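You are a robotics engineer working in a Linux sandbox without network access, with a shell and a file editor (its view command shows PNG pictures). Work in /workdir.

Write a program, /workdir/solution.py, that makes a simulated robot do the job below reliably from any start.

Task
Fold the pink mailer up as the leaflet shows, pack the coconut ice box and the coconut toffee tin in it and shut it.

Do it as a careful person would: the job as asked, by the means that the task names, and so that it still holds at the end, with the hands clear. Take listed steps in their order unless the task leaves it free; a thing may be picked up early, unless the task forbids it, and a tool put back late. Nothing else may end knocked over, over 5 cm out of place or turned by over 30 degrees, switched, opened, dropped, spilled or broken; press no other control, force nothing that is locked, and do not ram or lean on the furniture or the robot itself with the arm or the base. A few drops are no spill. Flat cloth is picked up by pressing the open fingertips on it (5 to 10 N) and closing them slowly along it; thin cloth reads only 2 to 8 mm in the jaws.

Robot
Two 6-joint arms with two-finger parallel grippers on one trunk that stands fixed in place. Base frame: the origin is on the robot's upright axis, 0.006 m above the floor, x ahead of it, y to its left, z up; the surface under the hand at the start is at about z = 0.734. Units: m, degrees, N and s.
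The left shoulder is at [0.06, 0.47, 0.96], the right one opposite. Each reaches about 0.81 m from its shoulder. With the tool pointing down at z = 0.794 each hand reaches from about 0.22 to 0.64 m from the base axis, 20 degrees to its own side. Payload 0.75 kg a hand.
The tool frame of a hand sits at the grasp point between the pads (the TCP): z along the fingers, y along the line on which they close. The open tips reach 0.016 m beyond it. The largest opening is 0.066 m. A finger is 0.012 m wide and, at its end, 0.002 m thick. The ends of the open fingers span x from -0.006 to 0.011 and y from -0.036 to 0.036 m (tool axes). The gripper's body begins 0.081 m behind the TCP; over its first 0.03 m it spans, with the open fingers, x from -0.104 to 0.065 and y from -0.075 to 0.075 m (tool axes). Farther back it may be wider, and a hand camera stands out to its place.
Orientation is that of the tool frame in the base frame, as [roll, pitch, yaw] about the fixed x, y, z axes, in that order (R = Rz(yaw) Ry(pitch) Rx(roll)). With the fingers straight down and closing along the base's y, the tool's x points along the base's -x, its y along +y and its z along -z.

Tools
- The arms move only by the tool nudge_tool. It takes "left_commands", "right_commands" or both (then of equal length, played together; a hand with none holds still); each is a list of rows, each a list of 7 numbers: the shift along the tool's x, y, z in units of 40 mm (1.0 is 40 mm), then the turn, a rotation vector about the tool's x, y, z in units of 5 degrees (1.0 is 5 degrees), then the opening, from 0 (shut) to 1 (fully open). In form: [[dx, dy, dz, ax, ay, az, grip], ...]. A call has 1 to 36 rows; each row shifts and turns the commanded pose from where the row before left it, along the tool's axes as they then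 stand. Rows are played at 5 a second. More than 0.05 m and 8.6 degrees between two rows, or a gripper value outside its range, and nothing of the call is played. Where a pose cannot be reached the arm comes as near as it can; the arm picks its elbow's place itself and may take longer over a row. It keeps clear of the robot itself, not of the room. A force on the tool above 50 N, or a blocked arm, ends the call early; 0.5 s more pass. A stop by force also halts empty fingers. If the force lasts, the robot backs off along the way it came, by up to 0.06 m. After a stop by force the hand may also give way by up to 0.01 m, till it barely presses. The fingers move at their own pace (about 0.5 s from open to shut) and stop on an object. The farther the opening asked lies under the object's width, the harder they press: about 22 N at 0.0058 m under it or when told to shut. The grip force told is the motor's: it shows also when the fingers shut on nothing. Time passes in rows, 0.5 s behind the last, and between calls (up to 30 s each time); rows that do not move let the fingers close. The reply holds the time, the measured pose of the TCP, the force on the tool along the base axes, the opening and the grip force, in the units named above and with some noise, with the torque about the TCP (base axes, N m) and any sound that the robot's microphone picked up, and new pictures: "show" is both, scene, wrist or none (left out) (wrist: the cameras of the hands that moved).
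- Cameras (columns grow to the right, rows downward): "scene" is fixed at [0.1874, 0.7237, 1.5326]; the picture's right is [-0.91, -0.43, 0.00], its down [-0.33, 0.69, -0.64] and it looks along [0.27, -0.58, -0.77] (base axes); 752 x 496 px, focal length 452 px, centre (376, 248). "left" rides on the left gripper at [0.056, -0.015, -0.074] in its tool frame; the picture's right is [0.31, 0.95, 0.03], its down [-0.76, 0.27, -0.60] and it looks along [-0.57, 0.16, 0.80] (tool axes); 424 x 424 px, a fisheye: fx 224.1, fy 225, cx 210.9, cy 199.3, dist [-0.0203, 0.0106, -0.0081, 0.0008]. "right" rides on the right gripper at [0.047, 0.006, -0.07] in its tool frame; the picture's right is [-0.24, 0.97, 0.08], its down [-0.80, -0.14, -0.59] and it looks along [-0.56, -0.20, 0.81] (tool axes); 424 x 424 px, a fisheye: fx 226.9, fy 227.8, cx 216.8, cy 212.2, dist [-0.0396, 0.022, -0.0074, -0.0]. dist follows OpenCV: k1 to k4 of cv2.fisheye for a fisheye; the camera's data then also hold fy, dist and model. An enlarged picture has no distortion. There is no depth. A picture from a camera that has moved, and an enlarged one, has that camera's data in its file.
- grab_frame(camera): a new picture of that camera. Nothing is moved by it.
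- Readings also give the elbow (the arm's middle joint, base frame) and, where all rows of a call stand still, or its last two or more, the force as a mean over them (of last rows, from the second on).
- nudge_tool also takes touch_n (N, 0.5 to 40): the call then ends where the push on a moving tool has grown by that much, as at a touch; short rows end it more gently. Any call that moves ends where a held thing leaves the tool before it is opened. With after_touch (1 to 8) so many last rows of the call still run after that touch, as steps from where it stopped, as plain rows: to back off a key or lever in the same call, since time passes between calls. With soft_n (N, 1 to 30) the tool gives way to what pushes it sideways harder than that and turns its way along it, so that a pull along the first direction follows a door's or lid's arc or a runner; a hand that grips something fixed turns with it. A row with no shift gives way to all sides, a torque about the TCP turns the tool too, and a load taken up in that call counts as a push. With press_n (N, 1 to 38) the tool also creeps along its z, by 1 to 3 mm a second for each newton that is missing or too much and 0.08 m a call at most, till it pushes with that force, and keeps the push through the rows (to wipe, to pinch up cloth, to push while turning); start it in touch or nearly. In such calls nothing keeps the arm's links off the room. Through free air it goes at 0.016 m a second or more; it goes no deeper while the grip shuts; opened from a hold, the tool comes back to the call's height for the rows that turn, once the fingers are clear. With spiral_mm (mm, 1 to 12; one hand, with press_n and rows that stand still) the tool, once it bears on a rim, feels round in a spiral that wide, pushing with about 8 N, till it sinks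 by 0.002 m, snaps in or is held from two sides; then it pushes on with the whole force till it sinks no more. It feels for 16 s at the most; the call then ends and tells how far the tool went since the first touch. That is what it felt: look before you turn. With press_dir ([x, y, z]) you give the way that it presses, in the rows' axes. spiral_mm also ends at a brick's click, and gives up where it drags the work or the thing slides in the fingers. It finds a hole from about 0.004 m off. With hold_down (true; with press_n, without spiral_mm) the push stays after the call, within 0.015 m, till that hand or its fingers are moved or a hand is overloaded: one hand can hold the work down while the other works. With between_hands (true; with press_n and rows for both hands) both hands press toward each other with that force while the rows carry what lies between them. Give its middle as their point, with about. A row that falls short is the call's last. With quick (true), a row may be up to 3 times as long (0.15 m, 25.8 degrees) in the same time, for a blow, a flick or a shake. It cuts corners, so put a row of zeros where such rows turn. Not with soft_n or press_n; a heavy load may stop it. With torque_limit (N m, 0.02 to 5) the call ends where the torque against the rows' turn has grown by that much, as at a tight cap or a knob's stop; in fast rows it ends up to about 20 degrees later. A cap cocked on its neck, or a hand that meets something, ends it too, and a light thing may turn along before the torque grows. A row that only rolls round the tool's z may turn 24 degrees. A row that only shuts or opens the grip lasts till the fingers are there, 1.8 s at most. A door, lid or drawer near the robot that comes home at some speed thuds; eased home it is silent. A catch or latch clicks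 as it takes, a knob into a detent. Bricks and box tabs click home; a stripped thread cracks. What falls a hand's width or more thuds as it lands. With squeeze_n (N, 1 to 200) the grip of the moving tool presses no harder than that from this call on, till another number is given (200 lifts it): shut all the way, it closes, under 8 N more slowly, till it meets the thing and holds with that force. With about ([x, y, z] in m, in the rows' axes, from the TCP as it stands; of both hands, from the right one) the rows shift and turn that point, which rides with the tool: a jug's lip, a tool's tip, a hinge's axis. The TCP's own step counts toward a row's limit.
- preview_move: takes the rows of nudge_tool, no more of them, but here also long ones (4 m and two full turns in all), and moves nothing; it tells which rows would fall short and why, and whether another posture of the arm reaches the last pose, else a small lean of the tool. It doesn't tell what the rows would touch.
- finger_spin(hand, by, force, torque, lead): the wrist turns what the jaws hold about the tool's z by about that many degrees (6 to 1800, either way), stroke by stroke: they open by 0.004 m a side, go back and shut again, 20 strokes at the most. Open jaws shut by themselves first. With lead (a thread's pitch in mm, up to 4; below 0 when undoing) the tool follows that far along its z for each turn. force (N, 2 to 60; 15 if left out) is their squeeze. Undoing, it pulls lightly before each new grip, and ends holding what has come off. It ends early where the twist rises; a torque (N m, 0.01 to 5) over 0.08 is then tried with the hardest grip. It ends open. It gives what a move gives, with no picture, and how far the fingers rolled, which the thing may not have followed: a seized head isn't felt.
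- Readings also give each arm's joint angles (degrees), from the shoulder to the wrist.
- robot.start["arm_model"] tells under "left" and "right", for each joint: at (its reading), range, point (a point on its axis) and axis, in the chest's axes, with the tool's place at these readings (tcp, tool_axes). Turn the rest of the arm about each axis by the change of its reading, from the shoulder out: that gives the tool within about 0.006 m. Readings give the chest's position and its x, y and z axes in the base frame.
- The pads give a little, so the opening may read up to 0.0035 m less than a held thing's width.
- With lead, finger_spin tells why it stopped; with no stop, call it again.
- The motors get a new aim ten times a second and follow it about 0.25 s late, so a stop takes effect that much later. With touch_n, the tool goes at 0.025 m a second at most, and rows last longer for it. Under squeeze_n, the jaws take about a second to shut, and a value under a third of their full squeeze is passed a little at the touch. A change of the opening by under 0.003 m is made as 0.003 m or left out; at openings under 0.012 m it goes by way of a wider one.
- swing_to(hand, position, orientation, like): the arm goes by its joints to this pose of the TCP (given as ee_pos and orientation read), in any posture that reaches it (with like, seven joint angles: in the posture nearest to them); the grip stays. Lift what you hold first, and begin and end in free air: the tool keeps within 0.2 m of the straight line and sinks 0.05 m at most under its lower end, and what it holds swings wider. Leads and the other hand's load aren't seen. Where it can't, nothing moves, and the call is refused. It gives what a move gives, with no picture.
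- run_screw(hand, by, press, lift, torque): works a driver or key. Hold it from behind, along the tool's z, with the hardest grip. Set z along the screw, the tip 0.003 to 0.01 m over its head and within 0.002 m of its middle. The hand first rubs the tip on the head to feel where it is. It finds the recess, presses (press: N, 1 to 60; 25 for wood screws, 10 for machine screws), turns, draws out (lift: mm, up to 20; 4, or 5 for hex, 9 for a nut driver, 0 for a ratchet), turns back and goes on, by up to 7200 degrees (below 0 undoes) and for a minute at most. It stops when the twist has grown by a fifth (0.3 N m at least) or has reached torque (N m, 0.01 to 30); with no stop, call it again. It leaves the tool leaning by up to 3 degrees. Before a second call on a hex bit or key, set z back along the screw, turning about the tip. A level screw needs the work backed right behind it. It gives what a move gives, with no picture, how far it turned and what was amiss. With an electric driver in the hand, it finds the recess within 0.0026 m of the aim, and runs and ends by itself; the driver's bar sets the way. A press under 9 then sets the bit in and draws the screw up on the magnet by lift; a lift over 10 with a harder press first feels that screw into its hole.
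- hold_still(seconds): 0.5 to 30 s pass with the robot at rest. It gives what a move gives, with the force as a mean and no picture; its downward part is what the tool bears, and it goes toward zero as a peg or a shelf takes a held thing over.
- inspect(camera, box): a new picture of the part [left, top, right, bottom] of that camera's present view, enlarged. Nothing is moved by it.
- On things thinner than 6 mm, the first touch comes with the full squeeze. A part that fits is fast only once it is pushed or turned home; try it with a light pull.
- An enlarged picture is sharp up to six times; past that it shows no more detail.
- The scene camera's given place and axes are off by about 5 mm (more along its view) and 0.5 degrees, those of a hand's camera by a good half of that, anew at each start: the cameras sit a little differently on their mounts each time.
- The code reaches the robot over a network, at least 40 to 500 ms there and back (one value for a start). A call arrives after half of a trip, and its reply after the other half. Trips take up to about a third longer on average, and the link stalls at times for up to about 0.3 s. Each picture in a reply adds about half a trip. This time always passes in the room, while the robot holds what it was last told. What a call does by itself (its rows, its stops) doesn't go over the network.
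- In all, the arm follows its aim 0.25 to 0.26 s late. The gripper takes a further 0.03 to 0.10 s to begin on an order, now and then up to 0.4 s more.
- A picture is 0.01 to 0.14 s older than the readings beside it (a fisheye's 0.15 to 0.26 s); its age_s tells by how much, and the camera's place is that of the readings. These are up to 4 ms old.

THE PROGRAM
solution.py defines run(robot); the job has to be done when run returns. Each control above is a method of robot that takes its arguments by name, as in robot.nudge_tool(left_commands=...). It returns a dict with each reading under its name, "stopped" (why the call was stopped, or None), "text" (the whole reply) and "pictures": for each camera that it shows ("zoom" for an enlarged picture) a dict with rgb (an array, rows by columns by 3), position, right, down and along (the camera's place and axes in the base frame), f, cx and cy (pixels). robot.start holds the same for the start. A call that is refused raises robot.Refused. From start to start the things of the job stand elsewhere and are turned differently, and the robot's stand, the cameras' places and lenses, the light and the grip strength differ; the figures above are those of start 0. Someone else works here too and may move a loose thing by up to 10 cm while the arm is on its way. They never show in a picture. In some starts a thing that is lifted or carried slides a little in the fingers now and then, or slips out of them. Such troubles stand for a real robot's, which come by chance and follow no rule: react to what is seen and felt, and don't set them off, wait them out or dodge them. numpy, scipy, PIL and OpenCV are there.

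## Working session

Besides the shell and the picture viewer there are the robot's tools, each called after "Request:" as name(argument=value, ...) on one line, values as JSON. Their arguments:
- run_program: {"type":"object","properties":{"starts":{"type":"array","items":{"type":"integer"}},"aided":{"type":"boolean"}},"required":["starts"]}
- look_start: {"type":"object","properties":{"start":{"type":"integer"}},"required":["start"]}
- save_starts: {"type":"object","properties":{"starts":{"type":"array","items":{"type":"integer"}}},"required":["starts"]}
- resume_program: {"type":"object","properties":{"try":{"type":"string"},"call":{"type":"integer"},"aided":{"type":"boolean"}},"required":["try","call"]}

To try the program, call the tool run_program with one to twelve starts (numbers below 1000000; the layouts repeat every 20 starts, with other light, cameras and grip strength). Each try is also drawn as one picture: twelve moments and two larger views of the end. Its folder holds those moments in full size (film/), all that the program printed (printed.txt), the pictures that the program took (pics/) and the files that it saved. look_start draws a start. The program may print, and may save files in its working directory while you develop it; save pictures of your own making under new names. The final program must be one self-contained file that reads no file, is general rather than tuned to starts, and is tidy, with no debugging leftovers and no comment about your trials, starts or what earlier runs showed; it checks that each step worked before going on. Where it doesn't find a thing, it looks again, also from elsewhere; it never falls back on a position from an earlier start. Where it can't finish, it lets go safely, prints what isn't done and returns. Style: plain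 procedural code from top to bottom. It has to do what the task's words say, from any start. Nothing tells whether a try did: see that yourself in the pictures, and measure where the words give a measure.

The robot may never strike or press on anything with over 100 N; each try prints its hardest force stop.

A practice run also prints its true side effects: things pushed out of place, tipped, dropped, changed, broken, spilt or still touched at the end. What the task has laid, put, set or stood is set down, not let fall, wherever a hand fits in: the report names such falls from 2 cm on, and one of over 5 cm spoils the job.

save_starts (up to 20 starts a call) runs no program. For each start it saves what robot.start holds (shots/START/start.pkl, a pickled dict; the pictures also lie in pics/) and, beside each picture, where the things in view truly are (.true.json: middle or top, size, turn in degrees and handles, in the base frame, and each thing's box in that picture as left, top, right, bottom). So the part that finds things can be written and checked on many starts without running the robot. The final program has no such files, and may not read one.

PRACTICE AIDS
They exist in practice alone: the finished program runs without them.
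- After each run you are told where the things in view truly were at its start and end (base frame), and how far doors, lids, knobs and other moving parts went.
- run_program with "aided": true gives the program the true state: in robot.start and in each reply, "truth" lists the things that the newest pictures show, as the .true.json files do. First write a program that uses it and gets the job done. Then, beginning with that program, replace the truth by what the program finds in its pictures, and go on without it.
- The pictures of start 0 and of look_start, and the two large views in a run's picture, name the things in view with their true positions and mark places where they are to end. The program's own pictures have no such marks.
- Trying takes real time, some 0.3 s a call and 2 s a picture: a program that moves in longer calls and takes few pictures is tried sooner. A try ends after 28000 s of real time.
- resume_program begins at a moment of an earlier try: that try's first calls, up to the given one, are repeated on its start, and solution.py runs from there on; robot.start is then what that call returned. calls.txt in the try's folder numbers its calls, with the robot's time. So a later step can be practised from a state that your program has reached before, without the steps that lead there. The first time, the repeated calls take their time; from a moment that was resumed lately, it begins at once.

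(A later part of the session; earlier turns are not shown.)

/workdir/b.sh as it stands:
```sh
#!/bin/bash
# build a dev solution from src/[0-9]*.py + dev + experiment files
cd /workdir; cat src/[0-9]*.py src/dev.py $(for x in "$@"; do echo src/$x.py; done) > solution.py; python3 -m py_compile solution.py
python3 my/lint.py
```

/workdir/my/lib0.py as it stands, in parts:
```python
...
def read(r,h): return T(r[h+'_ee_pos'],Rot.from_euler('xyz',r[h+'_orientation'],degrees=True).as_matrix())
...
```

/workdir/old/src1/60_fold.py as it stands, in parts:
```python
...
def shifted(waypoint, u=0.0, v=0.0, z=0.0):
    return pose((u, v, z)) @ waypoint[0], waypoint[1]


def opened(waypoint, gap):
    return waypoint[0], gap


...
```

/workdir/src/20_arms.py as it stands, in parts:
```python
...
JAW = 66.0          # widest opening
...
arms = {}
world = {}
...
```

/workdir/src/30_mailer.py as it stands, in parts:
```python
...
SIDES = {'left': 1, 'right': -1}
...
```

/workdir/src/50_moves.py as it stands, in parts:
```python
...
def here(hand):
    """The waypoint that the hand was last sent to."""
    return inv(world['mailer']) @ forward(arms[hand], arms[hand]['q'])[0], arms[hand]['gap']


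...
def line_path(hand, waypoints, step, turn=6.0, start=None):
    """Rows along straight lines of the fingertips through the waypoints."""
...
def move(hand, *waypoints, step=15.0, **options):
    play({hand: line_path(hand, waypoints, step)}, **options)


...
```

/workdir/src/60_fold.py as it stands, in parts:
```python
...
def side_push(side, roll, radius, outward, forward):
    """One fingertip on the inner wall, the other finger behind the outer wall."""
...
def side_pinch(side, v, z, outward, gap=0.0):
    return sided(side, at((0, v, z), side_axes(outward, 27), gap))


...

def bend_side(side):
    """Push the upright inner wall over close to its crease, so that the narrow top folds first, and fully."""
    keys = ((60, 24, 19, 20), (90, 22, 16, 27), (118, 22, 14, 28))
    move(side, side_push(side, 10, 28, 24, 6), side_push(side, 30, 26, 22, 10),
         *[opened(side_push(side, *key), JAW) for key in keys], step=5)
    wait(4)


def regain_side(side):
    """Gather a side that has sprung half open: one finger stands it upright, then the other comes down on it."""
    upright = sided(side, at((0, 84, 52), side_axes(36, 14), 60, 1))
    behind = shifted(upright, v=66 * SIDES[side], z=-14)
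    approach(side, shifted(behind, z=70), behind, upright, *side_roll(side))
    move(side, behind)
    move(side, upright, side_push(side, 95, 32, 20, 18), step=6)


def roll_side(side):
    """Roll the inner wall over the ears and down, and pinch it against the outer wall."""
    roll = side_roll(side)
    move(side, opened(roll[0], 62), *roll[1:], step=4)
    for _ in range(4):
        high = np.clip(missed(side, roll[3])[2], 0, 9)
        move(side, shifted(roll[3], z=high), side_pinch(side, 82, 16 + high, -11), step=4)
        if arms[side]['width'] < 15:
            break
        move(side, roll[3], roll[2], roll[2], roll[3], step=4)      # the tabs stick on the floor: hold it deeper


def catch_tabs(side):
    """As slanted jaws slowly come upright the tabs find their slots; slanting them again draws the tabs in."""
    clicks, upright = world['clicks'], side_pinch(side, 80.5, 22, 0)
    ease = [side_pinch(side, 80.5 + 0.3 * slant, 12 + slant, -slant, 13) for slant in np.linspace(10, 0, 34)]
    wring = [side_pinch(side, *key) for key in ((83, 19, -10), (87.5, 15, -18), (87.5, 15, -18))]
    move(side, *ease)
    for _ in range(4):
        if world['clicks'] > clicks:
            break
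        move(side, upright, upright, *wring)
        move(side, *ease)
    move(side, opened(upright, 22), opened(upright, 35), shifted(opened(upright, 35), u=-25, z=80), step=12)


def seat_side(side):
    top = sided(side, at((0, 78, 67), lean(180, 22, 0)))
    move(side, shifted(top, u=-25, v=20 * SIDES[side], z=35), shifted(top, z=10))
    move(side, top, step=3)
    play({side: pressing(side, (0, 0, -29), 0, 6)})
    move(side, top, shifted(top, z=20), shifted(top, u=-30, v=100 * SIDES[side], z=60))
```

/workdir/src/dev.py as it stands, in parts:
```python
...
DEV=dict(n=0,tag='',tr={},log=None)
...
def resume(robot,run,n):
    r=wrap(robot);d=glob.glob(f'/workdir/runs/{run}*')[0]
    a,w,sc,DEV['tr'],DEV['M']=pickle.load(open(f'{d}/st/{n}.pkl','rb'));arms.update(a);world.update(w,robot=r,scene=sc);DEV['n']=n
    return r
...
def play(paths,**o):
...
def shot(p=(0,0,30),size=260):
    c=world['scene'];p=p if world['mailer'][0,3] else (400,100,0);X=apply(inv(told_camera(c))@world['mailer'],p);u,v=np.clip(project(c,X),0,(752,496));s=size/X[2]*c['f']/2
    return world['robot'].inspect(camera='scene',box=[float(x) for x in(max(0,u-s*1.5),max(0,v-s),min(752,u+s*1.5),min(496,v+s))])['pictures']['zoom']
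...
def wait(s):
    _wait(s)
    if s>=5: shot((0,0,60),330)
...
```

```bash
cd /workdir; python3 - <<'EOF'
s=open('src/60_fold.py').read()
a=s.index("def catch_tabs(side):");b=s.index("def seat_side(side):")
s=s[:a]+'''def catch_tabs(side):
    """Turning jaws draw the inner wall down; they are eased and turned again until its tabs click in."""
    clicks = world['clicks']
    for z, gap, turn in ((22, 15, 6), (36, 12.5, 1.5), (24, 13, 1.5)) * 4:
        if world['clicks'] > clicks or not 6 < arms[side]['width'] < 25:
            break
        upright, slanted = side_pinch(side, 80.5, z, 0), side_pinch(side, 91 - z / 6, z - 7, -18)
        eased = [opened(here(side), arms[side]['width'] + 4), opened(upright, gap), opened(upright, gap)]
        play({side: line_path(side, eased, 15, turn)})
        move(side, upright, upright, slanted, slanted)
    out = side_pinch(side, 82, 24, -6, 35)
    move(side, opened(here(side), 24), out, shifted(out, u=-25, v=-5 * SIDES[side], z=76), step=12)


'''+s[b:]
a=s.index("def bend_side(side):");b=s.index("def regain_side(side):")
s=s[:a]+'''def bend_side(side):
    """Push the upright inner wall over until it lies level."""
    move(side, side_push(side, 30, 44, 22, 10), opened(side_push(side, 60, 46, 19, 20), JAW),
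         opened(side_push(side, 90, 47, 16, 27), JAW), step=6)


'''+s[b:]
s=s.replace("""    move(side, opened(roll[0], 62), *roll[1:], step=4)
""","""    move(side, opened(roll[0], 62), *roll[1:], step=4)
    wait(6)
""")
open('src/60_fold.py','w').write(s)
EOF
cat > src/x1.py <<'EOF'
def main(robot):
    resume(robot,'054_start68',298);s='right';DEV['quiet']=1
    bend_side(s);shot();world['folds'].update({'right outer':90,'right top':85,'right inner':95});roll_side(s);catch_tabs(s)
EOF
./b.sh x1
```

```text
(no output)
```

Request:
resume_program(try="054_start68", call=298, aided=true)

```text
start 68: the program ran to its end; ended at 583 s after 30 calls; force stops 0; side effects: gift front is still touched; picture: runs/068_start68/film.png
truly, at the start (base frame, m): pink mailer middle [0.352, 0.136, 0.734], turned -121.0 degrees; coconut ice box middle [0.358, -0.223, 0.747], turned 90.0 degrees; pink mailer inside top [0.355, 0.134, 0.736], turned -121.0 degrees; coconut toffee tin middle [0.429, -0.244, 0.746], turned 128.0 degrees; pink mailer front wall middle [0.277, 0.182, 0.734], turned to 0.0 degrees (shut 90.0, open 0.0); pink mailer right outer wall middle [0.292, 0.038, 0.734], turned to -0.0 degrees (shut 90.0, open 0.0); pink mailer right front ear middle [0.223, 0.092, 0.734], turned to -0.0 degrees (shut 90.0, open 0.0); pink mailer back wall middle [0.427, 0.09, 0.734], turned to -0.0 degrees (shut 90.0, open 0.0); pink mailer right wall top middle [0.274, 0.008, 0.734], turned to 0.0 degrees (shut 90.0, open 0.0); pink mailer left outer wall middle [0.412, 0.234, 0.734], turned to -0.0 degrees (shut 90.0, open 0.0); pink mailer right back ear middle [0.371, 0.001, 0.734], turned to 0.0 degrees (shut 90.0, open 0.0); pink mailer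 left front ear middle [0.333, 0.271, 0.734], turned to -0.0 degrees (shut 90.0, open 0.0); pink mailer left back ear middle [0.481, 0.181, 0.734], turned to 0.0 degrees (shut 90.0, open 0.0); pink mailer right inner wall middle [0.256, -0.021, 0.734], turned to 0.0 degrees (shut 90.0, open 0.0); pink mailer left wall top middle [0.43, 0.264, 0.734], turned to 0.0 degrees (shut 90.0, open 0.0); pink mailer lid middle [0.501, 0.045, 0.734], turned to -0.0 degrees (shut 90.0, open 0.0)
truly, at the end (base frame, m): pink mailer middle [0.383, 0.063, 0.735], turned -87.0 degrees; coconut ice box middle [0.358, -0.223, 0.747], turned 90.0 degrees; pink mailer inside top [0.387, 0.064, 0.737], turned -87.0 degrees; coconut toffee tin middle [0.429, -0.244, 0.746], turned 128.0 degrees; pink mailer left front ear middle [0.348, 0.139, 0.766], turned to 94.6 degrees (shut 90.0, open 0.0); pink mailer front wall middle [0.327, 0.06, 0.766], turned to 89.7 degrees (shut 90.0, open 0.0); pink mailer right wall top middle [0.387, -0.017, 0.798], turned to 79.9 degrees (shut 90.0, open 0.0); pink mailer right front ear middle [0.356, -0.018, 0.765], turned to 89.5 degrees (shut 90.0, open 0.0); pink mailer right inner wall middle [0.387, -0.013, 0.768], turned to 99.3 degrees (shut 90.0, open 0.0); pink mailer right outer wall middle [0.387, -0.02, 0.766], turned to 89.6 degrees (shut 90.0, open 0.0); pink mailer right lid wing middle [0.448, -0.03, 0.852], turned to 1.4 degrees (shut 90.0, open 0.0); pink mailer left back ear middle [0.412, 0.144, 0.767], turned to 90.8 degrees (shut 90.0, open 0.0); pink mailer left outer wall middle [0.378, 0.178, 0.737], turned to 0.6 degrees (shut 90.0, open 0.0); pink mailer right back ear middle [0.42, -0.015, 0.765], turned to 89.5 degrees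 (shut 90.0, open 0.0); pink mailer lid middle [0.444, 0.065, 0.853], turned to 0.4 degrees (shut 90.0, open 0.0); pink mailer back wall middle [0.441, 0.066, 0.767], turned to 88.0 degrees (shut 90.0, open 0.0)
truly, parts that move: pink mailer front wall turns from 90 (shut) to 0 (open) degrees: 0 at the start, 0 to 89.8 on the way, 89.7 at the end; pink mailer right outer wall turns from 90 (shut) to 0 (open) degrees: -0 at the start, -0 to 90.5 on the way, 89.6 at the end; pink mailer right front ear turns from 90 (shut) to 0 (open) degrees: -0 at the start, -0 to 94.2 on the way, 89.5 at the end; pink mailer back wall turns from 90 (shut) to 0 (open) degrees: -0 at the start, -0 to 88 on the way, 88 at the end; pink mailer right wall top turns from 90 (shut) to 0 (open) degrees: 0 at the start, 0 to 90.9 on the way, 79.9 at the end; pink mailer left outer wall turns from 90 (shut) to 0 (open) degrees: -0 at the start, -0 to 1.8 on the way, 0.6 at the end; pink mailer right back ear turns from 90 (shut) to 0 (open) degrees: 0 at the start, 0 to 91.4 on the way, 89.5 at the end; pink mailer left front ear turns from 90 (shut) to 0 (open) degrees: -0 at the start, -0 to 94.7 on the way, 94.6 at the end
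```

```bash
cd /workdir && ./L | sed -E 's/\(\[0.*\], //; s/lid=1//' | cut -c1-70; cat > src/x1.py <<'EOF'
def main(robot):
    resume(robot,'054_start68',325);s='right';DEV['quiet']=1
    regain_side(s);world['folds'].update({'right outer':90,'right top':85,'right inner':95});roll_side(s);catch_tabs(s)
EOF
./b.sh x1
```

```text
runs/068_start68
 T 300 5.0, 0) front=89 back=83  RFE=94 RO=90 RT=75 RI=13 
 T 301 5.0, 0) front=89 back=83  RFE=94 RO=90 RT=75 RI=12 
 T 303 5.0, 0) front=89 back=84 RFE=94 RO=90 RT=91 RI=65 
 T 307 4.0, 0) front=89 back=84 RO=90 RT=70 RI=110 
 T 309 4.0, 0) front=89 back=84 RO=90 RT=70 RI=109 
 T 311 4.0, 1) front=89 back=84 RO=90 RT=70 RI=110 
 T 313 4.0, 0) front=89 back=84  RO=90 RT=74 RI=105 
 T 315 4.0, 1) front=90 back=84 lid=0 RO=90 RT=76 RI=104 
 T 317 4.0, 0) front=90 back=84 RO=90 RT=77 RI=102 
 T 319 4.0, 1) front=90 back=84 RO=90 RT=79 RI=101 
 ! 320 ['stopped in row 5 (right hand): the held thing left the tool; 
 T 322 4.0, 0) front=89 back=84 RO=90 RT=79 RI=100 
 T 324 4.0, 0) front=89 back=84 RO=90 RT=79 RI=100 
 ! 325 ['heard: click, click']
 T 326 4.0, 2) front=89 back=86 RO=90 RT=80 RI=100 
 T 328 3.0, 1) front=90 back=88 RO=90 RT=80 RI=99 
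```

Request:
resume_program(try="054_start68", call=325, aided=true)

```text
start 68: the program ran to its end; ended at 675 s after 70 calls; force stops 0; side effects: gift front is still touched; picture: runs/069_start68/film.png
truly, at the start (base frame, m): pink mailer middle [0.352, 0.136, 0.734], turned -121.0 degrees; coconut ice box middle [0.358, -0.223, 0.747], turned 90.0 degrees; pink mailer inside top [0.355, 0.134, 0.736], turned -121.0 degrees; coconut toffee tin middle [0.429, -0.244, 0.746], turned 128.0 degrees; pink mailer front wall middle [0.277, 0.182, 0.734], turned to 0.0 degrees (shut 90.0, open 0.0); pink mailer right outer wall middle [0.292, 0.038, 0.734], turned to -0.0 degrees (shut 90.0, open 0.0); pink mailer right front ear middle [0.223, 0.092, 0.734], turned to -0.0 degrees (shut 90.0, open 0.0); pink mailer back wall middle [0.427, 0.09, 0.734], turned to -0.0 degrees (shut 90.0, open 0.0); pink mailer right wall top middle [0.274, 0.008, 0.734], turned to 0.0 degrees (shut 90.0, open 0.0); pink mailer left outer wall middle [0.412, 0.234, 0.734], turned to -0.0 degrees (shut 90.0, open 0.0); pink mailer right back ear middle [0.371, 0.001, 0.734], turned to 0.0 degrees (shut 90.0, open 0.0); pink mailer left front ear middle [0.333, 0.271, 0.734], turned to -0.0 degrees (shut 90.0, open 0.0); pink mailer left back ear middle [0.481, 0.181, 0.734], turned to 0.0 degrees (shut 90.0, open 0.0); pink mailer right inner wall middle [0.256, -0.021, 0.734], turned to 0.0 degrees (shut 90.0, open 0.0); pink mailer left wall top middle [0.43, 0.264, 0.734], turned to 0.0 degrees (shut 90.0, open 0.0); pink mailer lid middle [0.501, 0.045, 0.734], turned to -0.0 degrees (shut 90.0, open 0.0)
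truly, at the end (base frame, m): pink mailer middle [0.383, 0.064, 0.736], turned -88.0 degrees; coconut ice box middle [0.358, -0.223, 0.747], turned 90.0 degrees; pink mailer inside top [0.387, 0.064, 0.738], turned -88.0 degrees; coconut toffee tin middle [0.429, -0.244, 0.746], turned 128.0 degrees; pink mailer left front ear middle [0.349, 0.14, 0.769], turned to 94.5 degrees (shut 90.0, open 0.0); pink mailer front wall middle [0.327, 0.061, 0.77], turned to 88.1 degrees (shut 90.0, open 0.0); pink mailer right wall top middle [0.388, -0.017, 0.8], turned to 77.8 degrees (shut 90.0, open 0.0); pink mailer right front ear middle [0.355, -0.018, 0.768], turned to 89.5 degrees (shut 90.0, open 0.0); pink mailer right inner wall middle [0.387, -0.013, 0.77], turned to 101.4 degrees (shut 90.0, open 0.0); pink mailer right outer wall middle [0.387, -0.02, 0.768], turned to 89.7 degrees (shut 90.0, open 0.0); pink mailer right back ear middle [0.422, -0.015, 0.768], turned to 89.5 degrees (shut 90.0, open 0.0); pink mailer left back ear middle [0.417, 0.144, 0.768], turned to 90.7 degrees (shut 90.0, open 0.0); pink mailer right lid wing middle [0.46, -0.029, 0.851], turned to 1.3 degrees (shut 90.0, open 0.0); pink mailer left outer wall middle [0.379, 0.178, 0.737], turned to 0.8 degrees (shut 90.0, open 0.0); pink mailer lid middle [0.457, 0.066, 0.851], turned to 0.3 degrees (shut 90.0, open 0.0); pink mailer back wall middle [0.444, 0.066, 0.766], turned to 83.1 degrees (shut 90.0, open 0.0)
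truly, parts that move: pink mailer front wall turns from 90 (shut) to 0 (open) degrees: 0 at the start, 0 to 90.2 on the way, 88.1 at the end; pink mailer right outer wall turns from 90 (shut) to 0 (open) degrees: -0 at the start, -0 to 90.4 on the way, 89.7 at the end; pink mailer right front ear turns from 90 (shut) to 0 (open) degrees: -0 at the start, -0 to 90.9 on the way, 89.5 at the end; pink mailer back wall turns from 90 (shut) to 0 (open) degrees: -0 at the start, -0 to 83.8 on the way, 83.1 at the end; pink mailer right wall top turns from 90 (shut) to 0 (open) degrees: 0 at the start, 0 to 78.8 on the way, 77.8 at the end; pink mailer left outer wall turns from 90 (shut) to 0 (open) degrees: -0 at the start, -0 to 5.5 on the way, 0.8 at the end; pink mailer right back ear turns from 90 (shut) to 0 (open) degrees: 0 at the start, 0 to 90.5 on the way, 89.5 at the end; pink mailer left front ear turns from 90 (shut) to 0 (open) degrees: -0 at the start, -0 to 94.7 on the way, 94.5 at the end
```

```bash
cd /workdir && ./L | sed -E 's/\(\[0.*\], //; s/lid=1//' | cut -c1-70
```

```text
runs/069_start68
 T 328 3.0, 1) front=90 back=84 RFE=89 RBE=87 RO=52 RT=49 RI=66 
 T 330 4.0, 1) front=89 back=84 lid=0 RO=88 RT=49 RI=66 
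 T 332 4.0, 0) front=89 back=84 RO=90 RT=68 RI=89 
 T 336 4.0, 0) front=89 back=84 RO=90 RT=68 RI=112 
 T 338 3.0, 0) front=90 back=83 RO=89 RT=69 RI=104 
 T 340 3.0, 1) front=90 back=83 RO=90 RT=69 RI=111 
 T 342 3.0, 0) front=90 back=83 lid=0 RO=90 RT=71 RI=108 
 T 344 3.0, 2) front=90 back=84 RO=90 RT=76 RI=104 
 T 346 3.0, 0) front=90 back=83 RO=90 RT=76 RI=103 
 T 348 3.0, 1) front=90 back=83 RO=90 RT=78 RI=103 
 ! 349 ['stopped in row 5 (right hand): the held thing left the tool; 
 T 351 2.0, 0) front=90 back=83 RO=90 RT=76 RI=103 
 T 355 3.0, 2) front=90 back=83 RO=90 RT=78 RI=102 
 T 357 3.0, 2) front=90 back=83 RO=90 RT=77 RI=102 
 T 359 3.0, 3) front=90 back=83 RO=90 RT=78 RI=102 
 T 361 3.0, 1) front=89 back=83 RO=90 RT=76 RI=103 
 T 363 2.0, 3) front=90 back=83 RO=90 RT=78 RI=102 
 ! 364 ['stopped in row 5 (right hand): the held thing left the tool; 
 T 366 2.0, 1) front=89 back=83 RO=90 RT=77 RI=103 
 T 370 1.0, 3) front=90 back=83 RO=90 RT=78 RI=102 
 T 372 2.0, 1) front=89 back=83 RO=90 RT=76 RI=103 
 T 374 2.0, 3) front=90 back=83 RO=90 RT=77 RI=103 
 T 376 3.0, 2) front=90 back=83 RO=90 RT=76 RI=103 
 T 378 3.0, 4) front=90 back=83 RO=90 RT=78 RI=102 
 ! 379 ['stopped in row 5 (right hand): the held thing left the tool; 
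 T 381 2.0, 2) front=90 back=83 RO=90 RT=76 RI=103 
 T 385 2.0, 4) front=90 back=83 RO=90 RT=78 RI=102 
 T 387 2.0, 4) front=90 back=83 RO=90 RT=76 RI=103 
 T 389 3.0, 5) front=90 back=83 RO=90 RT=78 RI=102 
 T 391 3.0, 3) front=89 back=83 RO=90 RT=77 RI=102 
 T 393 2.0, 5) front=90 back=83 RO=90 RT=79 RI=102 
 T 395 2.0, 2) front=88 back=83 RO=90 RT=78 RI=101 
```

```bash
cd /workdir && cat b.sh && wc -l src/*.py && cat src/80_job.py && cat src/60_fold.py
```

```text
#!/bin/bash
# build a dev solution from src/[0-9]*.py + dev + experiment files
cd /workdir; cat src/[0-9]*.py src/dev.py $(for x in "$@"; do echo src/$x.py; done) > solution.py; python3 -m py_compile solution.py
python3 my/lint.py
   92 src/10_geometry.py
  188 src/20_arms.py
   72 src/30_mailer.py
  227 src/40_vision.py
  166 src/50_moves.py
  139 src/55_look.py
  296 src/60_fold.py
  109 src/65_pack.py
   84 src/70_shut.py
  266 src/80_job.py
   97 src/dev.py
    3 src/x1.py
   26 src/x2.py
 1765 total
# ---------------------------------------------------------------- holding the mailer

def let_go(hand):
    hold, arms[hand]['hold'] = arms[hand]['hold'], None
    if hold == 'blank':
        unpin_blank()
    elif hold == 'front wall':
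        release_front_wall(hand)
    elif hold == 'side wall':
        unpin_box(hand)


def hold_blank(*loose):
    """The right hand holds the mailer down; gives the folds as the left camera then sees them."""
    before = world['mailer']
    if not arms['right']['hold']:
        pin_blank()
        arms['right']['hold'] = 'blank'
    folds = look('left', *loose)
    check(distance_to(before) < 22, 'the mailer has moved')
    return folds


def hold_front_wall(side):
    other = OTHER[side]
    if arms[side]['hold'] != 'front wall':
        if arms[other]['hold'] == 'front wall':
            let_go(other)
        look(side)
        grip_front_wall(side)
        arms[side]['hold'] = 'front wall'
        let_go(other)
    check(1 < arms[side]['width'] < 4.5, 'the front wall is not in the jaws')


def slide_to(side, place, *work):
    """Slide the mailer by its front wall to where the next work (hand, waypoints) can be done, and keep hold."""
    hold_front_wall(side)
    goal = workable_place(place, *work) if work else free_place(*place)
    if distance_to(goal) > 8:
        carry(goal, side)
        hold_front_wall(side)


# ---------------------------------------------------------------- the steps of the job

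def find_tray():
    locate('tray')
    park('right')


def lay_out_blank():
    look('left')
    x, y, turn, least_x = FOR_BACK_WALL
    farthest = world.setdefault('free up to', apply(world['mailer'], RIM)[..., 0].max())    # the leaflet is beyond
    goal = free_place(np.clip(farthest - 310, least_x + 3, x), y, turn, least_x)
    for aside in (0, -2, 2, 0, -3.5, 3.5):
        if distance_to(goal) < 25:
            return
        shift_blank(goal, aside)
        look('left')
    check(distance_to(goal) < 25, 'the flat mailer does not come along')


def stand_wall(end):
    ear = 'left ' + end + ' ear'
    for attempt in range(6):
        folds = look('left', end, ear)
        world['folds'].update({name: folds[name] * (abs(folds[name]) > 8) for name in (end, ear)})
        if folds[end] > 58:
            world['folds'].update({end: 88, ear: 0})
            return
        if not arms['right']['hold']:
            if not any(world['folds'].values()):
                lay_out_blank()
            folds = hold_blank(end, ear)
        if folds[end] + folds[ear] < 28:
            lift_ear(end, 8 + attempt)
            world['folds'][ear] = 42
        else:
            raise_wall(end, world['folds'][end], folds[ear])
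            world['folds'].update({end: 88, ear: 0})
            release_ear(end)
    raise RuntimeError(f'the {end} wall does not stand')


def make_room_in_front():
    """Draw the mailer away from the robot by the back wall's ear."""
    x, y, turn, least_x = FOR_FRONT_WALL
    let_go('right')
    for attempt in range(4):
        folds = look('left', 'left back ear')
        if best_posture('left', wall_flip('front')[::3])[1] < 8:
            return
        goal, grip = free_place(x, y, turn - 4 * attempt, least_x), ear_grip('back', 90, 0)
        grip_ear('back', folds['back'], folds['left back ear'], *route_to(goal, grip))
        move('left', grip)
        carry(goal, 'left')
        release_ear('back')
    raise RuntimeError('the mailer does not come along')


def turn_in_ear(side, end):
    ear = side + ' ' + end + ' ear'
    if side == 'right':
        slide_to('left', FOR_RIGHT_EARS, side, ear_sweep(side, 'front')[:3])
        look('right', ear)
    else:
        if not arms['right']['hold'] or end == 'front':
            slide_to('left', FOR_LEFT_EARS, side, ear_sweep(side, 'front')[:3])
            let_go('left')
            look('left')
        hold_blank()
    fold_ear(side, end)
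    world['folds'][ear] = 92
    check(look(side, ear)[ear] > 58, f'the {ear} sprang back')


def straighten_back_wall():
    hold_front_wall('left')
    square_back_wall('right')
    check(look('right')['back'] > 78, 'the back wall leans outward')


def lock_side(side):
    panels = outer, top, inner = [side + ' ' + name for name in ('outer', 'top', 'inner')]
    for _ in range(4):
        hold_front_wall(OTHER[side])
        folds = look(side, *panels)
        if folds[outer] > 78:
            return
        if folds[top] + folds[inner] < 55:
            world['folds'].update(zip(panels, (84, 9, 7)))
            goal = free_place(*FOR_SIDES)
            raise_side(side, goal)
            if distance_to(goal) > 25:
                carry(goal, *HANDS)
                glance(side)
            bend_side(side)
        else:
            regain_side(side)
        world['folds'].update(zip(panels, (90, 85, 95)))
        roll_side(side)
        catch_tabs(side)
    raise RuntimeError(f'the {side} wall springs open')


def press_side_home(side):
    hold_front_wall(OTHER[side])
    seat_side(side)
    check(look(side, side + ' outer')[side + ' outer'] > 82, f'the {side} wall sprang open')


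def stand_by_tray():
    slide_to('right', FOR_PACKING, 'right', [at((2, v, 12), side_axes(-v / 3, 28)) for v in (30, -30)])
    let_go('right')
    park('left')


def is_packed(name):
    return np.all(np.abs(apply(inv(world['mailer']), world[name]['outline'])[:, :2]) < (59, 78))


def pack(name):
    look('right')
    park('right')
    for thing in ('tray', *SWEETS[SWEETS.index(name):][::-1]):
        locate(thing)
    if not is_packed(name):
        move_sweet(name)
        look('right')
        locate(name)
    check(is_packed(name), f'the {name} is not in the mailer')


def bend_tuck():
    slide_to('left', FOR_SHUTTING)
    if look('right', 'tuck')['tuck'] < 40:
        crease_tuck('right')
    world['folds']['tuck'] = 58
    check(look('right', 'tuck')['tuck'] > 40, 'the tuck flap sprang back')


def turn_in_wing(side):
    wing = side + ' wing'
    hold_front_wall(OTHER[side])
    look(side, wing)
    fold_wing(side)
    world['folds'][wing] = 90
    check(look(side, wing, view=FROM_FRONT)[wing] > 68, f'the {wing} sprang back')


def shut_mailer():
    let_go('right')
    look('right', 'lid', 'tuck')
    pin_box('right')
    arms['right']['hold'] = 'side wall'
    lid = look('left', 'lid', 'tuck', view=FROM_SIDE if 'lid' in world['folds'] else FROM_ABOVE)['lid']
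    world['folds']['lid'] = 40
    shut_lid('left', np.clip(lid, 0, 50) * (lid > 10))
    world['folds'].update(lid=90, tuck=90)
    let_go('right')
    check(any(look(hand, 'lid', 'tuck', view=FROM_SIDE)['lid'] > 75 for hand in ('right', 'left')),
          'the lid sprang open')


STEPS = (('find the mailer', calibrate),
         ('find the tray', find_tray),
         ('stand the back wall up', stand_wall, 'back'),
         ('make room for the front wall', make_room_in_front),
         ('stand the front wall up', stand_wall, 'front'),
         ('fold the left front ear in', turn_in_ear, 'left', 'front'),
         ('fold the left back ear in', turn_in_ear, 'left', 'back'),
         ('fold the right front ear in', turn_in_ear, 'right', 'front'),
         ('fold the right back ear in', turn_in_ear, 'right', 'back'),
         ('straighten the back wall', straighten_back_wall),
         ('fold the right walls', lock_side, 'right'),
         ('press the right walls home', press_side_home, 'right'),
         ('fold the left walls', lock_side, 'left'),
         ('press the left walls home', press_side_home, 'left'),
         ('set the mailer ready for packing', stand_by_tray),
         ('pack the coconut ice box', pack, 'ice box'),
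         ('pack the coconut toffee tin', pack, 'toffee tin'),
         ('fold the tuck flap', bend_tuck),
         ('fold the right wing in', turn_in_wing, 'right'),
         ('fold the left wing in', turn_in_wing, 'left'),
         ('shut the lid', shut_mailer))


def carry_out(title, step, *arguments):
    """Do a step; after a mishap both hands let go and it is begun anew. Tells whether it got done."""
    for _ in range(4):
        try:
            step(*arguments)
            return True
        except (RuntimeError, world['robot'].Refused) as trouble:
            print(f'Trouble at "{title}": {trouble}.')
            for hand in sorted(HANDS, key=lambda hand: arms[hand]['hold'] is not None):
                withdraw(hand)
    return False


def start_up(robot):
    world.update(robot=robot, folds={}, clicks=0)
    for hand in HANDS:
        arms[hand] = make_arm(robot.start, hand)
        arms[hand]['camera'] = inv(read_pose(robot.start, hand)) @ told_camera(robot.start['pictures'][hand])
    take_readings(robot.start)
    for hand in HANDS:
        swing(hand, PARK)


def run(robot):
    done = 0
    try:
        start_up(robot)
        while done < len(STEPS) and carry_out(*STEPS[done]):
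            done += 1
        for hand in HANDS:
            park(hand)
    except (RuntimeError, robot.Refused) as trouble:
        print(f'Stopped: {trouble}.')
    if done < len(STEPS):
        print('Not done: ' + '; '.join(step[0] for step in STEPS[done:]) + '.')
    else:
        print('The mailer is folded, packed and shut.')
# ---------------------------------------------------------------- moving the mailer

# Where the mailer is brought for each part of the job, so that the arms reach it well: x, y, turn and least x.
FOR_BACK_WALL = (350, 110, -3, 295)
FOR_FRONT_WALL = (425, 100, -19, 395)
FOR_LEFT_EARS = (392, 70, 2, 372)
FOR_RIGHT_EARS = (385, 70, 4, 362)
FOR_SIDES = (385, 60, 3, 350)
FOR_PACKING = (345, 52, 5, 325)
FOR_SHUTTING = (390, 80, 5, 360)


def mailer_at(x, y, turn):
    return level_pose((x, y, world['mailer'][2, 3], turn))


def outside(name, points):
    """How far points are outside the rectangle round a thing, seen from above."""
    frame = inv(level_pose((*world[name]['top'], world[name]['turn'])))
    return (np.abs(apply(frame, points)) - apply(frame, world[name]['outline']).max(0))[..., :2].max(-1)


def free_place(x, y, turn, least_x):
    """The pose nearest to this one that the mailer can slide to without meeting the tray."""
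    rim = folded(world['folds'])[:, 0]
    rim, options = rim[rim[:, 2] < 30], []
    for dx in np.linspace(0, least_x - x, 4):
        for dy in range(0, 137, 8):
            goal = mailer_at(x + dx, y + dy, turn)
            way = [blend(world['mailer'], goal, share) for share in (0.4, 0.7, 1)]
            space = min(outside('tray', apply(m, rim)).min() for m in way)
            options.append((np.hypot(2 * dx, dy) + 30 * max(6 - space, 0), goal))
    return min(options, key=lambda option: option[0])[1]


def route_to(goal, waypoint, parts=4):
    """The way of a hand that holds the mailer at this waypoint and slides it to the goal."""
    return [(inv(world['mailer']) @ blend(world['mailer'], goal, k / parts) @ waypoint[0], waypoint[1])
            for k in range(1, parts + 1)]


def workable_place(place, hand, waypoints):
    """A free place, as much farther from the robot as it takes for a hand to follow these waypoints there."""
    x, y, turn, least_x = place
    goals = [free_place(x + more, y, turn, least_x + more) for more in (0, 8, 16, 24, 32)]
    return min(goals, key=lambda goal: max(best_posture(hand, [route_to(goal, w)[-1] for w in waypoints])[1], 2))


def carry(goal, *hands):
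    parts = int(distance_to(goal) / 8) + 1
    play({hand: [line_path(hand, [waypoint], 40)[-1] for waypoint in route_to(goal, here(hand), parts)]
          for hand in hands})
    world['mailer'] = goal


def slot_grip(way, tilt, aside=0.0, gap=58.0, z=0.0):
    """A corner of each fingertip in one of the floor's two left slots."""
    return at((0, 77.3 - 4 * way + aside, 2.2 + z), lean(90 * way, tilt, 180), gap)


def shift_blank(goal, aside):
    options = [(way, tilt) for tilt in (35, 42) for way in (1, -1)]
    way, tilt = min(options, key=lambda option: round(best_posture(
        'left', [slot_grip(*option, z=50), slot_grip(*option), *route_to(goal, slot_grip(*option))])[1]))
    grip = slot_grip(way, tilt, aside)
    approach('left', shifted(grip, z=50), grip, *route_to(goal, grip))
    move('left', shifted(grip, z=12))
    move('left', shifted(grip, z=1), step=3)
    rows = pressing('left', (0, 0, -3), grip[1], 2)
    play({'left': rows + [(rows[-1][0], gap) for gap in (52, 46, 40, 29, 29)]})
    move('left', shifted(opened(grip, 29), z=6), step=2)
    if arms['left']['width'] > 32:
        carry(goal, 'left')
    move('left', shifted(opened(grip, 50), z=6), shifted(opened(grip, 50), z=6), shifted(grip, z=50))


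# ---------------------------------------------------------------- folding

def pin(z):
    turn = max(5 - heading(world['mailer']), 0)
    return at((0, -140, BOARD + z), lean(turn - 90, 33, turn + 180), 56)


def pin_blank():
    """The right hand presses the right outer wall on the table."""
    approach('right', shifted(pin(90), v=-40), pin(0))
    move('right', pin(16), step=25)
    move('right', pin(0), step=4)
    play({'right': pressing('right', (0, 0, -9), 56)})


def unpin_blank():
    move('right', pin(2), pin(20), step=6)
    move('right', opened(shifted(pin(90), v=-80), JAW), step=25)


def ear_edge(end, angle, depth):
    point = on('left back ear', (82 * ENDS[end], 132.5 - depth, 0), {'left back ear': angle})
    return at(point, lean(90, 15, 90), JAW, 1)


def ear_grip(end, wall, ear, gap=0.0, v=106):
    flat = at((86, v, BOARD / 2), lean(64, 90, 64), gap)
    return ended(end, carried(flat, 'left back ear', {'back': wall, 'left back ear': ear}))


def lift_ear(end, depth):
    """A fingertip feels for the table, presses on the ear's cut edge and drags it upright."""
    start = ear_edge(end, 0, -7)
    approach('left', shifted(start, v=50, z=80), start, ear_edge(end, 90, 0))
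    move('left', shifted(start, z=12), step=25)
    move('left', shifted(start, z=-4), step=3)
    table = missed('left', start)[2]
    move('left', shifted(start, z=table + 0.8), shifted(ear_edge(end, 0, depth), z=table + 0.8), step=3)
    move('left', *[ear_edge(end, angle, depth - angle / 30) for angle in range(10, 91, 10)], step=4)
    move('left', ear_edge(end, 70, -10), ear_edge(end, 45, -25), ear_edge(end, 45, -70), step=20)


def wall_flip(end):
    return [ear_grip(end, wall, np.interp(wall, (0, 40, 90, 125, 152), (55, 40, 0, -18, -41)))
            for wall in range(0, 161, 10)]


def grip_ear(end, wall, ear, *then):
    before = ear_grip(end, wall, ear, 44, 150)
    approach('left', shifted(before, v=50, z=50), before, *then)
    move('left', before, ear_grip(end, wall, ear, 44), ear_grip(end, wall, ear))
    check(arms['left']['width'] > 1, 'the ear is not in the jaws')


def raise_wall(end, wall, ear):
    """Take the wall by its ear and fold it far enough over for it to spring back upright."""
    over = wall_flip(end)
    rest = over[int(max(wall + 5, 0) // 10):]
    grip_ear(end, wall, ear + 5, *rest[::3])
    move('left', *rest, step=6)
    wait(12)
    move('left', *over[:8:-1], step=6)
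    check(arms['left']['width'] > 1, 'the ear slipped out of the jaws')


def release_ear(end):
    out = ear_grip(end, 90, 0, 30, 170)
    move('left', ear_grip(end, 90, 0, 30), out, opened(shifted(out, v=20, z=60), JAW), step=20)


def wall_grip(side, gap=0.0, back=0.0):
    axes = lean(90, 30, 180)
    return sided(side, at((-56.5, 38, 45) - back * axes[:, 2], axes, gap))


def grip_front_wall(side):
    approach(side, shifted(wall_grip(side, 50, 90), v=40 * SIDES[side]), wall_grip(side))
    move(side, wall_grip(side, 50, 35), step=25)
    move(side, wall_grip(side, 50), wall_grip(side), step=10)


def release_front_wall(side):
    move(side, wall_grip(side, 30), wall_grip(side, 30, 40), shifted(wall_grip(side, JAW, 90), v=60 * SIDES[side]),
         step=25)


def ear_push(side, end, angle):
    """One fingertip on the outside of a standing ear; at the front the other finger backs the wall."""
    ear = 'left ' + end + ' ear'
    if end == 'back':
        u = np.interp(angle, (-10, 70, 168), (85, 99, 86))      # rising, it keeps the ear's corner off the floor
        return sided(side, at(on(ear, (u, 118, -3), {end: 88, ear: angle}), lean(110, 57, -70)))
    point = on(ear, (-83, 120, 0), {end: 90, ear: angle})
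    behind = np.interp(angle, (100, 135), (73, 58.5))
    return sided(side, at(point, lean(90, 55, 0), max(behind + point[0], 0), 1))


def ear_sweep(side, end):
    """The way of a hand that comes round behind an ear and folds it far over."""
    sweep = [ear_push(side, end, angle) for angle in np.linspace(-30, 168 if end == 'back' else 160, 12)]
    start = shifted(sweep[0], u=28 if end == 'back' else -16)
    return [shifted(start, v=70 * SIDES[side], z=30), start, *sweep]


def fold_ear(side, end):
    beside, start, *sweep = ear_sweep(side, end)
    approach(side, beside, *sweep[::4])
    move(side, start, step=25)
    move(side, *sweep, step=7)
    wait(5)
    short = norm(missed(side, sweep[-1]))
    move(side, *sweep[:7:-1], shifted(sweep[8], u=8 * ENDS[end], v=70 * SIDES[side], z=50), step=12)
    check(short < 14, 'the ear jammed')


def square_back_wall(side):
    """Folding its ears leans the back wall outward; a push behind the lid's wing stands it up again."""
    push, out = sided(side, at((72, 105, 120), lean(110, 57, -70))), 50 * SIDES[side]
    behind = shifted(push, u=88, z=-12)
    approach(side, shifted(push, u=-30, v=out), shifted(behind, v=out), behind, push)
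    move(side, shifted(behind, v=out), behind, step=25)
    move(side, push, push, push, push, step=8)
    move(side, shifted(push, u=12), shifted(push, u=12, v=out), shifted(push, u=-50, v=1.4 * out), step=20)


def tilted(side, waypoint, angle):
    """A waypoint taken along as this side of the mailer is tipped up."""
    s = SIDES[side]
    return pose((0, -214 * s, 0), rot((s, 0, 0), angle)) @ pose((0, 214 * s, 0)) @ waypoint[0], waypoint[1]


def side_axes(outward, forward):
    return rot((0, -1, 0), forward) @ lean(90, outward, 90)


def side_edge(side, angle):
    edge = on('left inner', (0, 214.3, 0), {'left outer': angle})
    return sided(side, at(edge + (0, 1, -np.interp(angle, (65, 90), (26, 19))), side_axes(24, 0)))


def side_push(side, roll, radius, outward, forward):
    """One fingertip on the inner wall, the other finger behind the outer wall."""
    top = min(0.8 * roll, 90)
    point = on('left inner', (0, 153.3 + radius, 0), {'left outer': 90, 'left top': top, 'left inner': roll - top})
    across, up = 86.5 - point[1], 65 - point[2]
    gap = across / cos(outward) if outward > 0 else across * cos(outward) - min(up, 25) * sin(outward)
    return sided(side, at(point, side_axes(outward, forward), gap, -1))


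def side_roll(side):
    return [side_push(side, *key) for key in ((115, 50, 10, 28), (135, 54, 0, 28), (148, 57, -8, 27),
                                              (157, 57, -11, 27))]


def side_pinch(side, v, z, outward, gap=0.0):
    return sided(side, at((0, v, z), side_axes(outward, 27), gap))


def raise_side(side, goal):
    """The other hand tips the mailer, so that a finger gets under the walls; they are to be rolled at `goal`."""
    other, s = OTHER[side], SIDES[side]
    rise = [side_edge(side, angle) for angle in (40, 52, 65, 78, 90)]
    later = [route_to(goal, waypoint)[-1] for waypoint in (rise[-1], *side_roll(side))]
    approach(side, shifted(rise[0], v=60 * s, z=30), *rise, *later)
    move(other, tilted(side, wall_grip(other), 11), step=6)
    move(side, shifted(rise[0], v=35 * s, z=-14), shifted(rise[0], v=22 * s, z=-14))
    play({other: line_path(other, [wall_grip(other)], 3.4), side: line_path(side, rise[:1], 2.6)})
    move(side, *rise[1:], step=8)


def bend_side(side):
    """Push the upright inner wall over until it lies level."""
    move(side, side_push(side, 30, 44, 22, 10), opened(side_push(side, 60, 46, 19, 20), JAW),
         opened(side_push(side, 90, 47, 16, 27), JAW), step=6)


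def regain_side(side):
    """Gather a side that has sprung half open: one finger stands it upright, then the other comes down on it."""
    upright = sided(side, at((0, 84, 52), side_axes(36, 14), 60, 1))
    behind = shifted(upright, v=66 * SIDES[side], z=-14)
    approach(side, shifted(behind, z=70), behind, upright, *side_roll(side))
    move(side, behind)
    move(side, upright, side_push(side, 95, 32, 20, 18), step=6)


def roll_side(side):
    """Roll the inner wall over the ears and down, and pinch it against the outer wall."""
    roll = side_roll(side)
    move(side, opened(roll[0], 62), *roll[1:], step=4)
    wait(6)
    for _ in range(4):
        high = np.clip(missed(side, roll[3])[2], 0, 9)
        move(side, shifted(roll[3], z=high), side_pinch(side, 82, 16 + high, -11), step=4)
        if arms[side]['width'] < 15:
            break
        move(side, roll[3], roll[2], roll[2], roll[3], step=4)      # the tabs stick on the floor: hold it deeper


def catch_tabs(side):
    """Turning jaws draw the inner wall down; they are eased and turned again until its tabs click in."""
    clicks = world['clicks']
    for z, gap, turn in ((22, 15, 6), (36, 12.5, 1.5), (24, 13, 1.5)) * 4:
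        if world['clicks'] > clicks or not 6 < arms[side]['width'] < 25:
            break
        upright, slanted = side_pinch(side, 80.5, z, 0), side_pinch(side, 91 - z / 6, z - 7, -18)
        eased = [opened(here(side), arms[side]['width'] + 4), opened(upright, gap), opened(upright, gap)]
        play({side: line_path(side, eased, 15, turn)})
        move(side, upright, upright, slanted, slanted)
    out = side_pinch(side, 82, 24, -6, 35)
    move(side, opened(here(side), 24), out, shifted(out, u=-25, v=-5 * SIDES[side], z=76), step=12)


def seat_side(side):
    top = sided(side, at((0, 78, 67), lean(180, 22, 0)))
    move(side, shifted(top, u=-25, v=20 * SIDES[side], z=35), shifted(top, z=10))
    move(side, top, step=3)
    play({side: pressing(side, (0, 0, -29), 0, 6)})
    move(side, top, shifted(top, z=20), shifted(top, u=-30, v=100 * SIDES[side], z=60))
```

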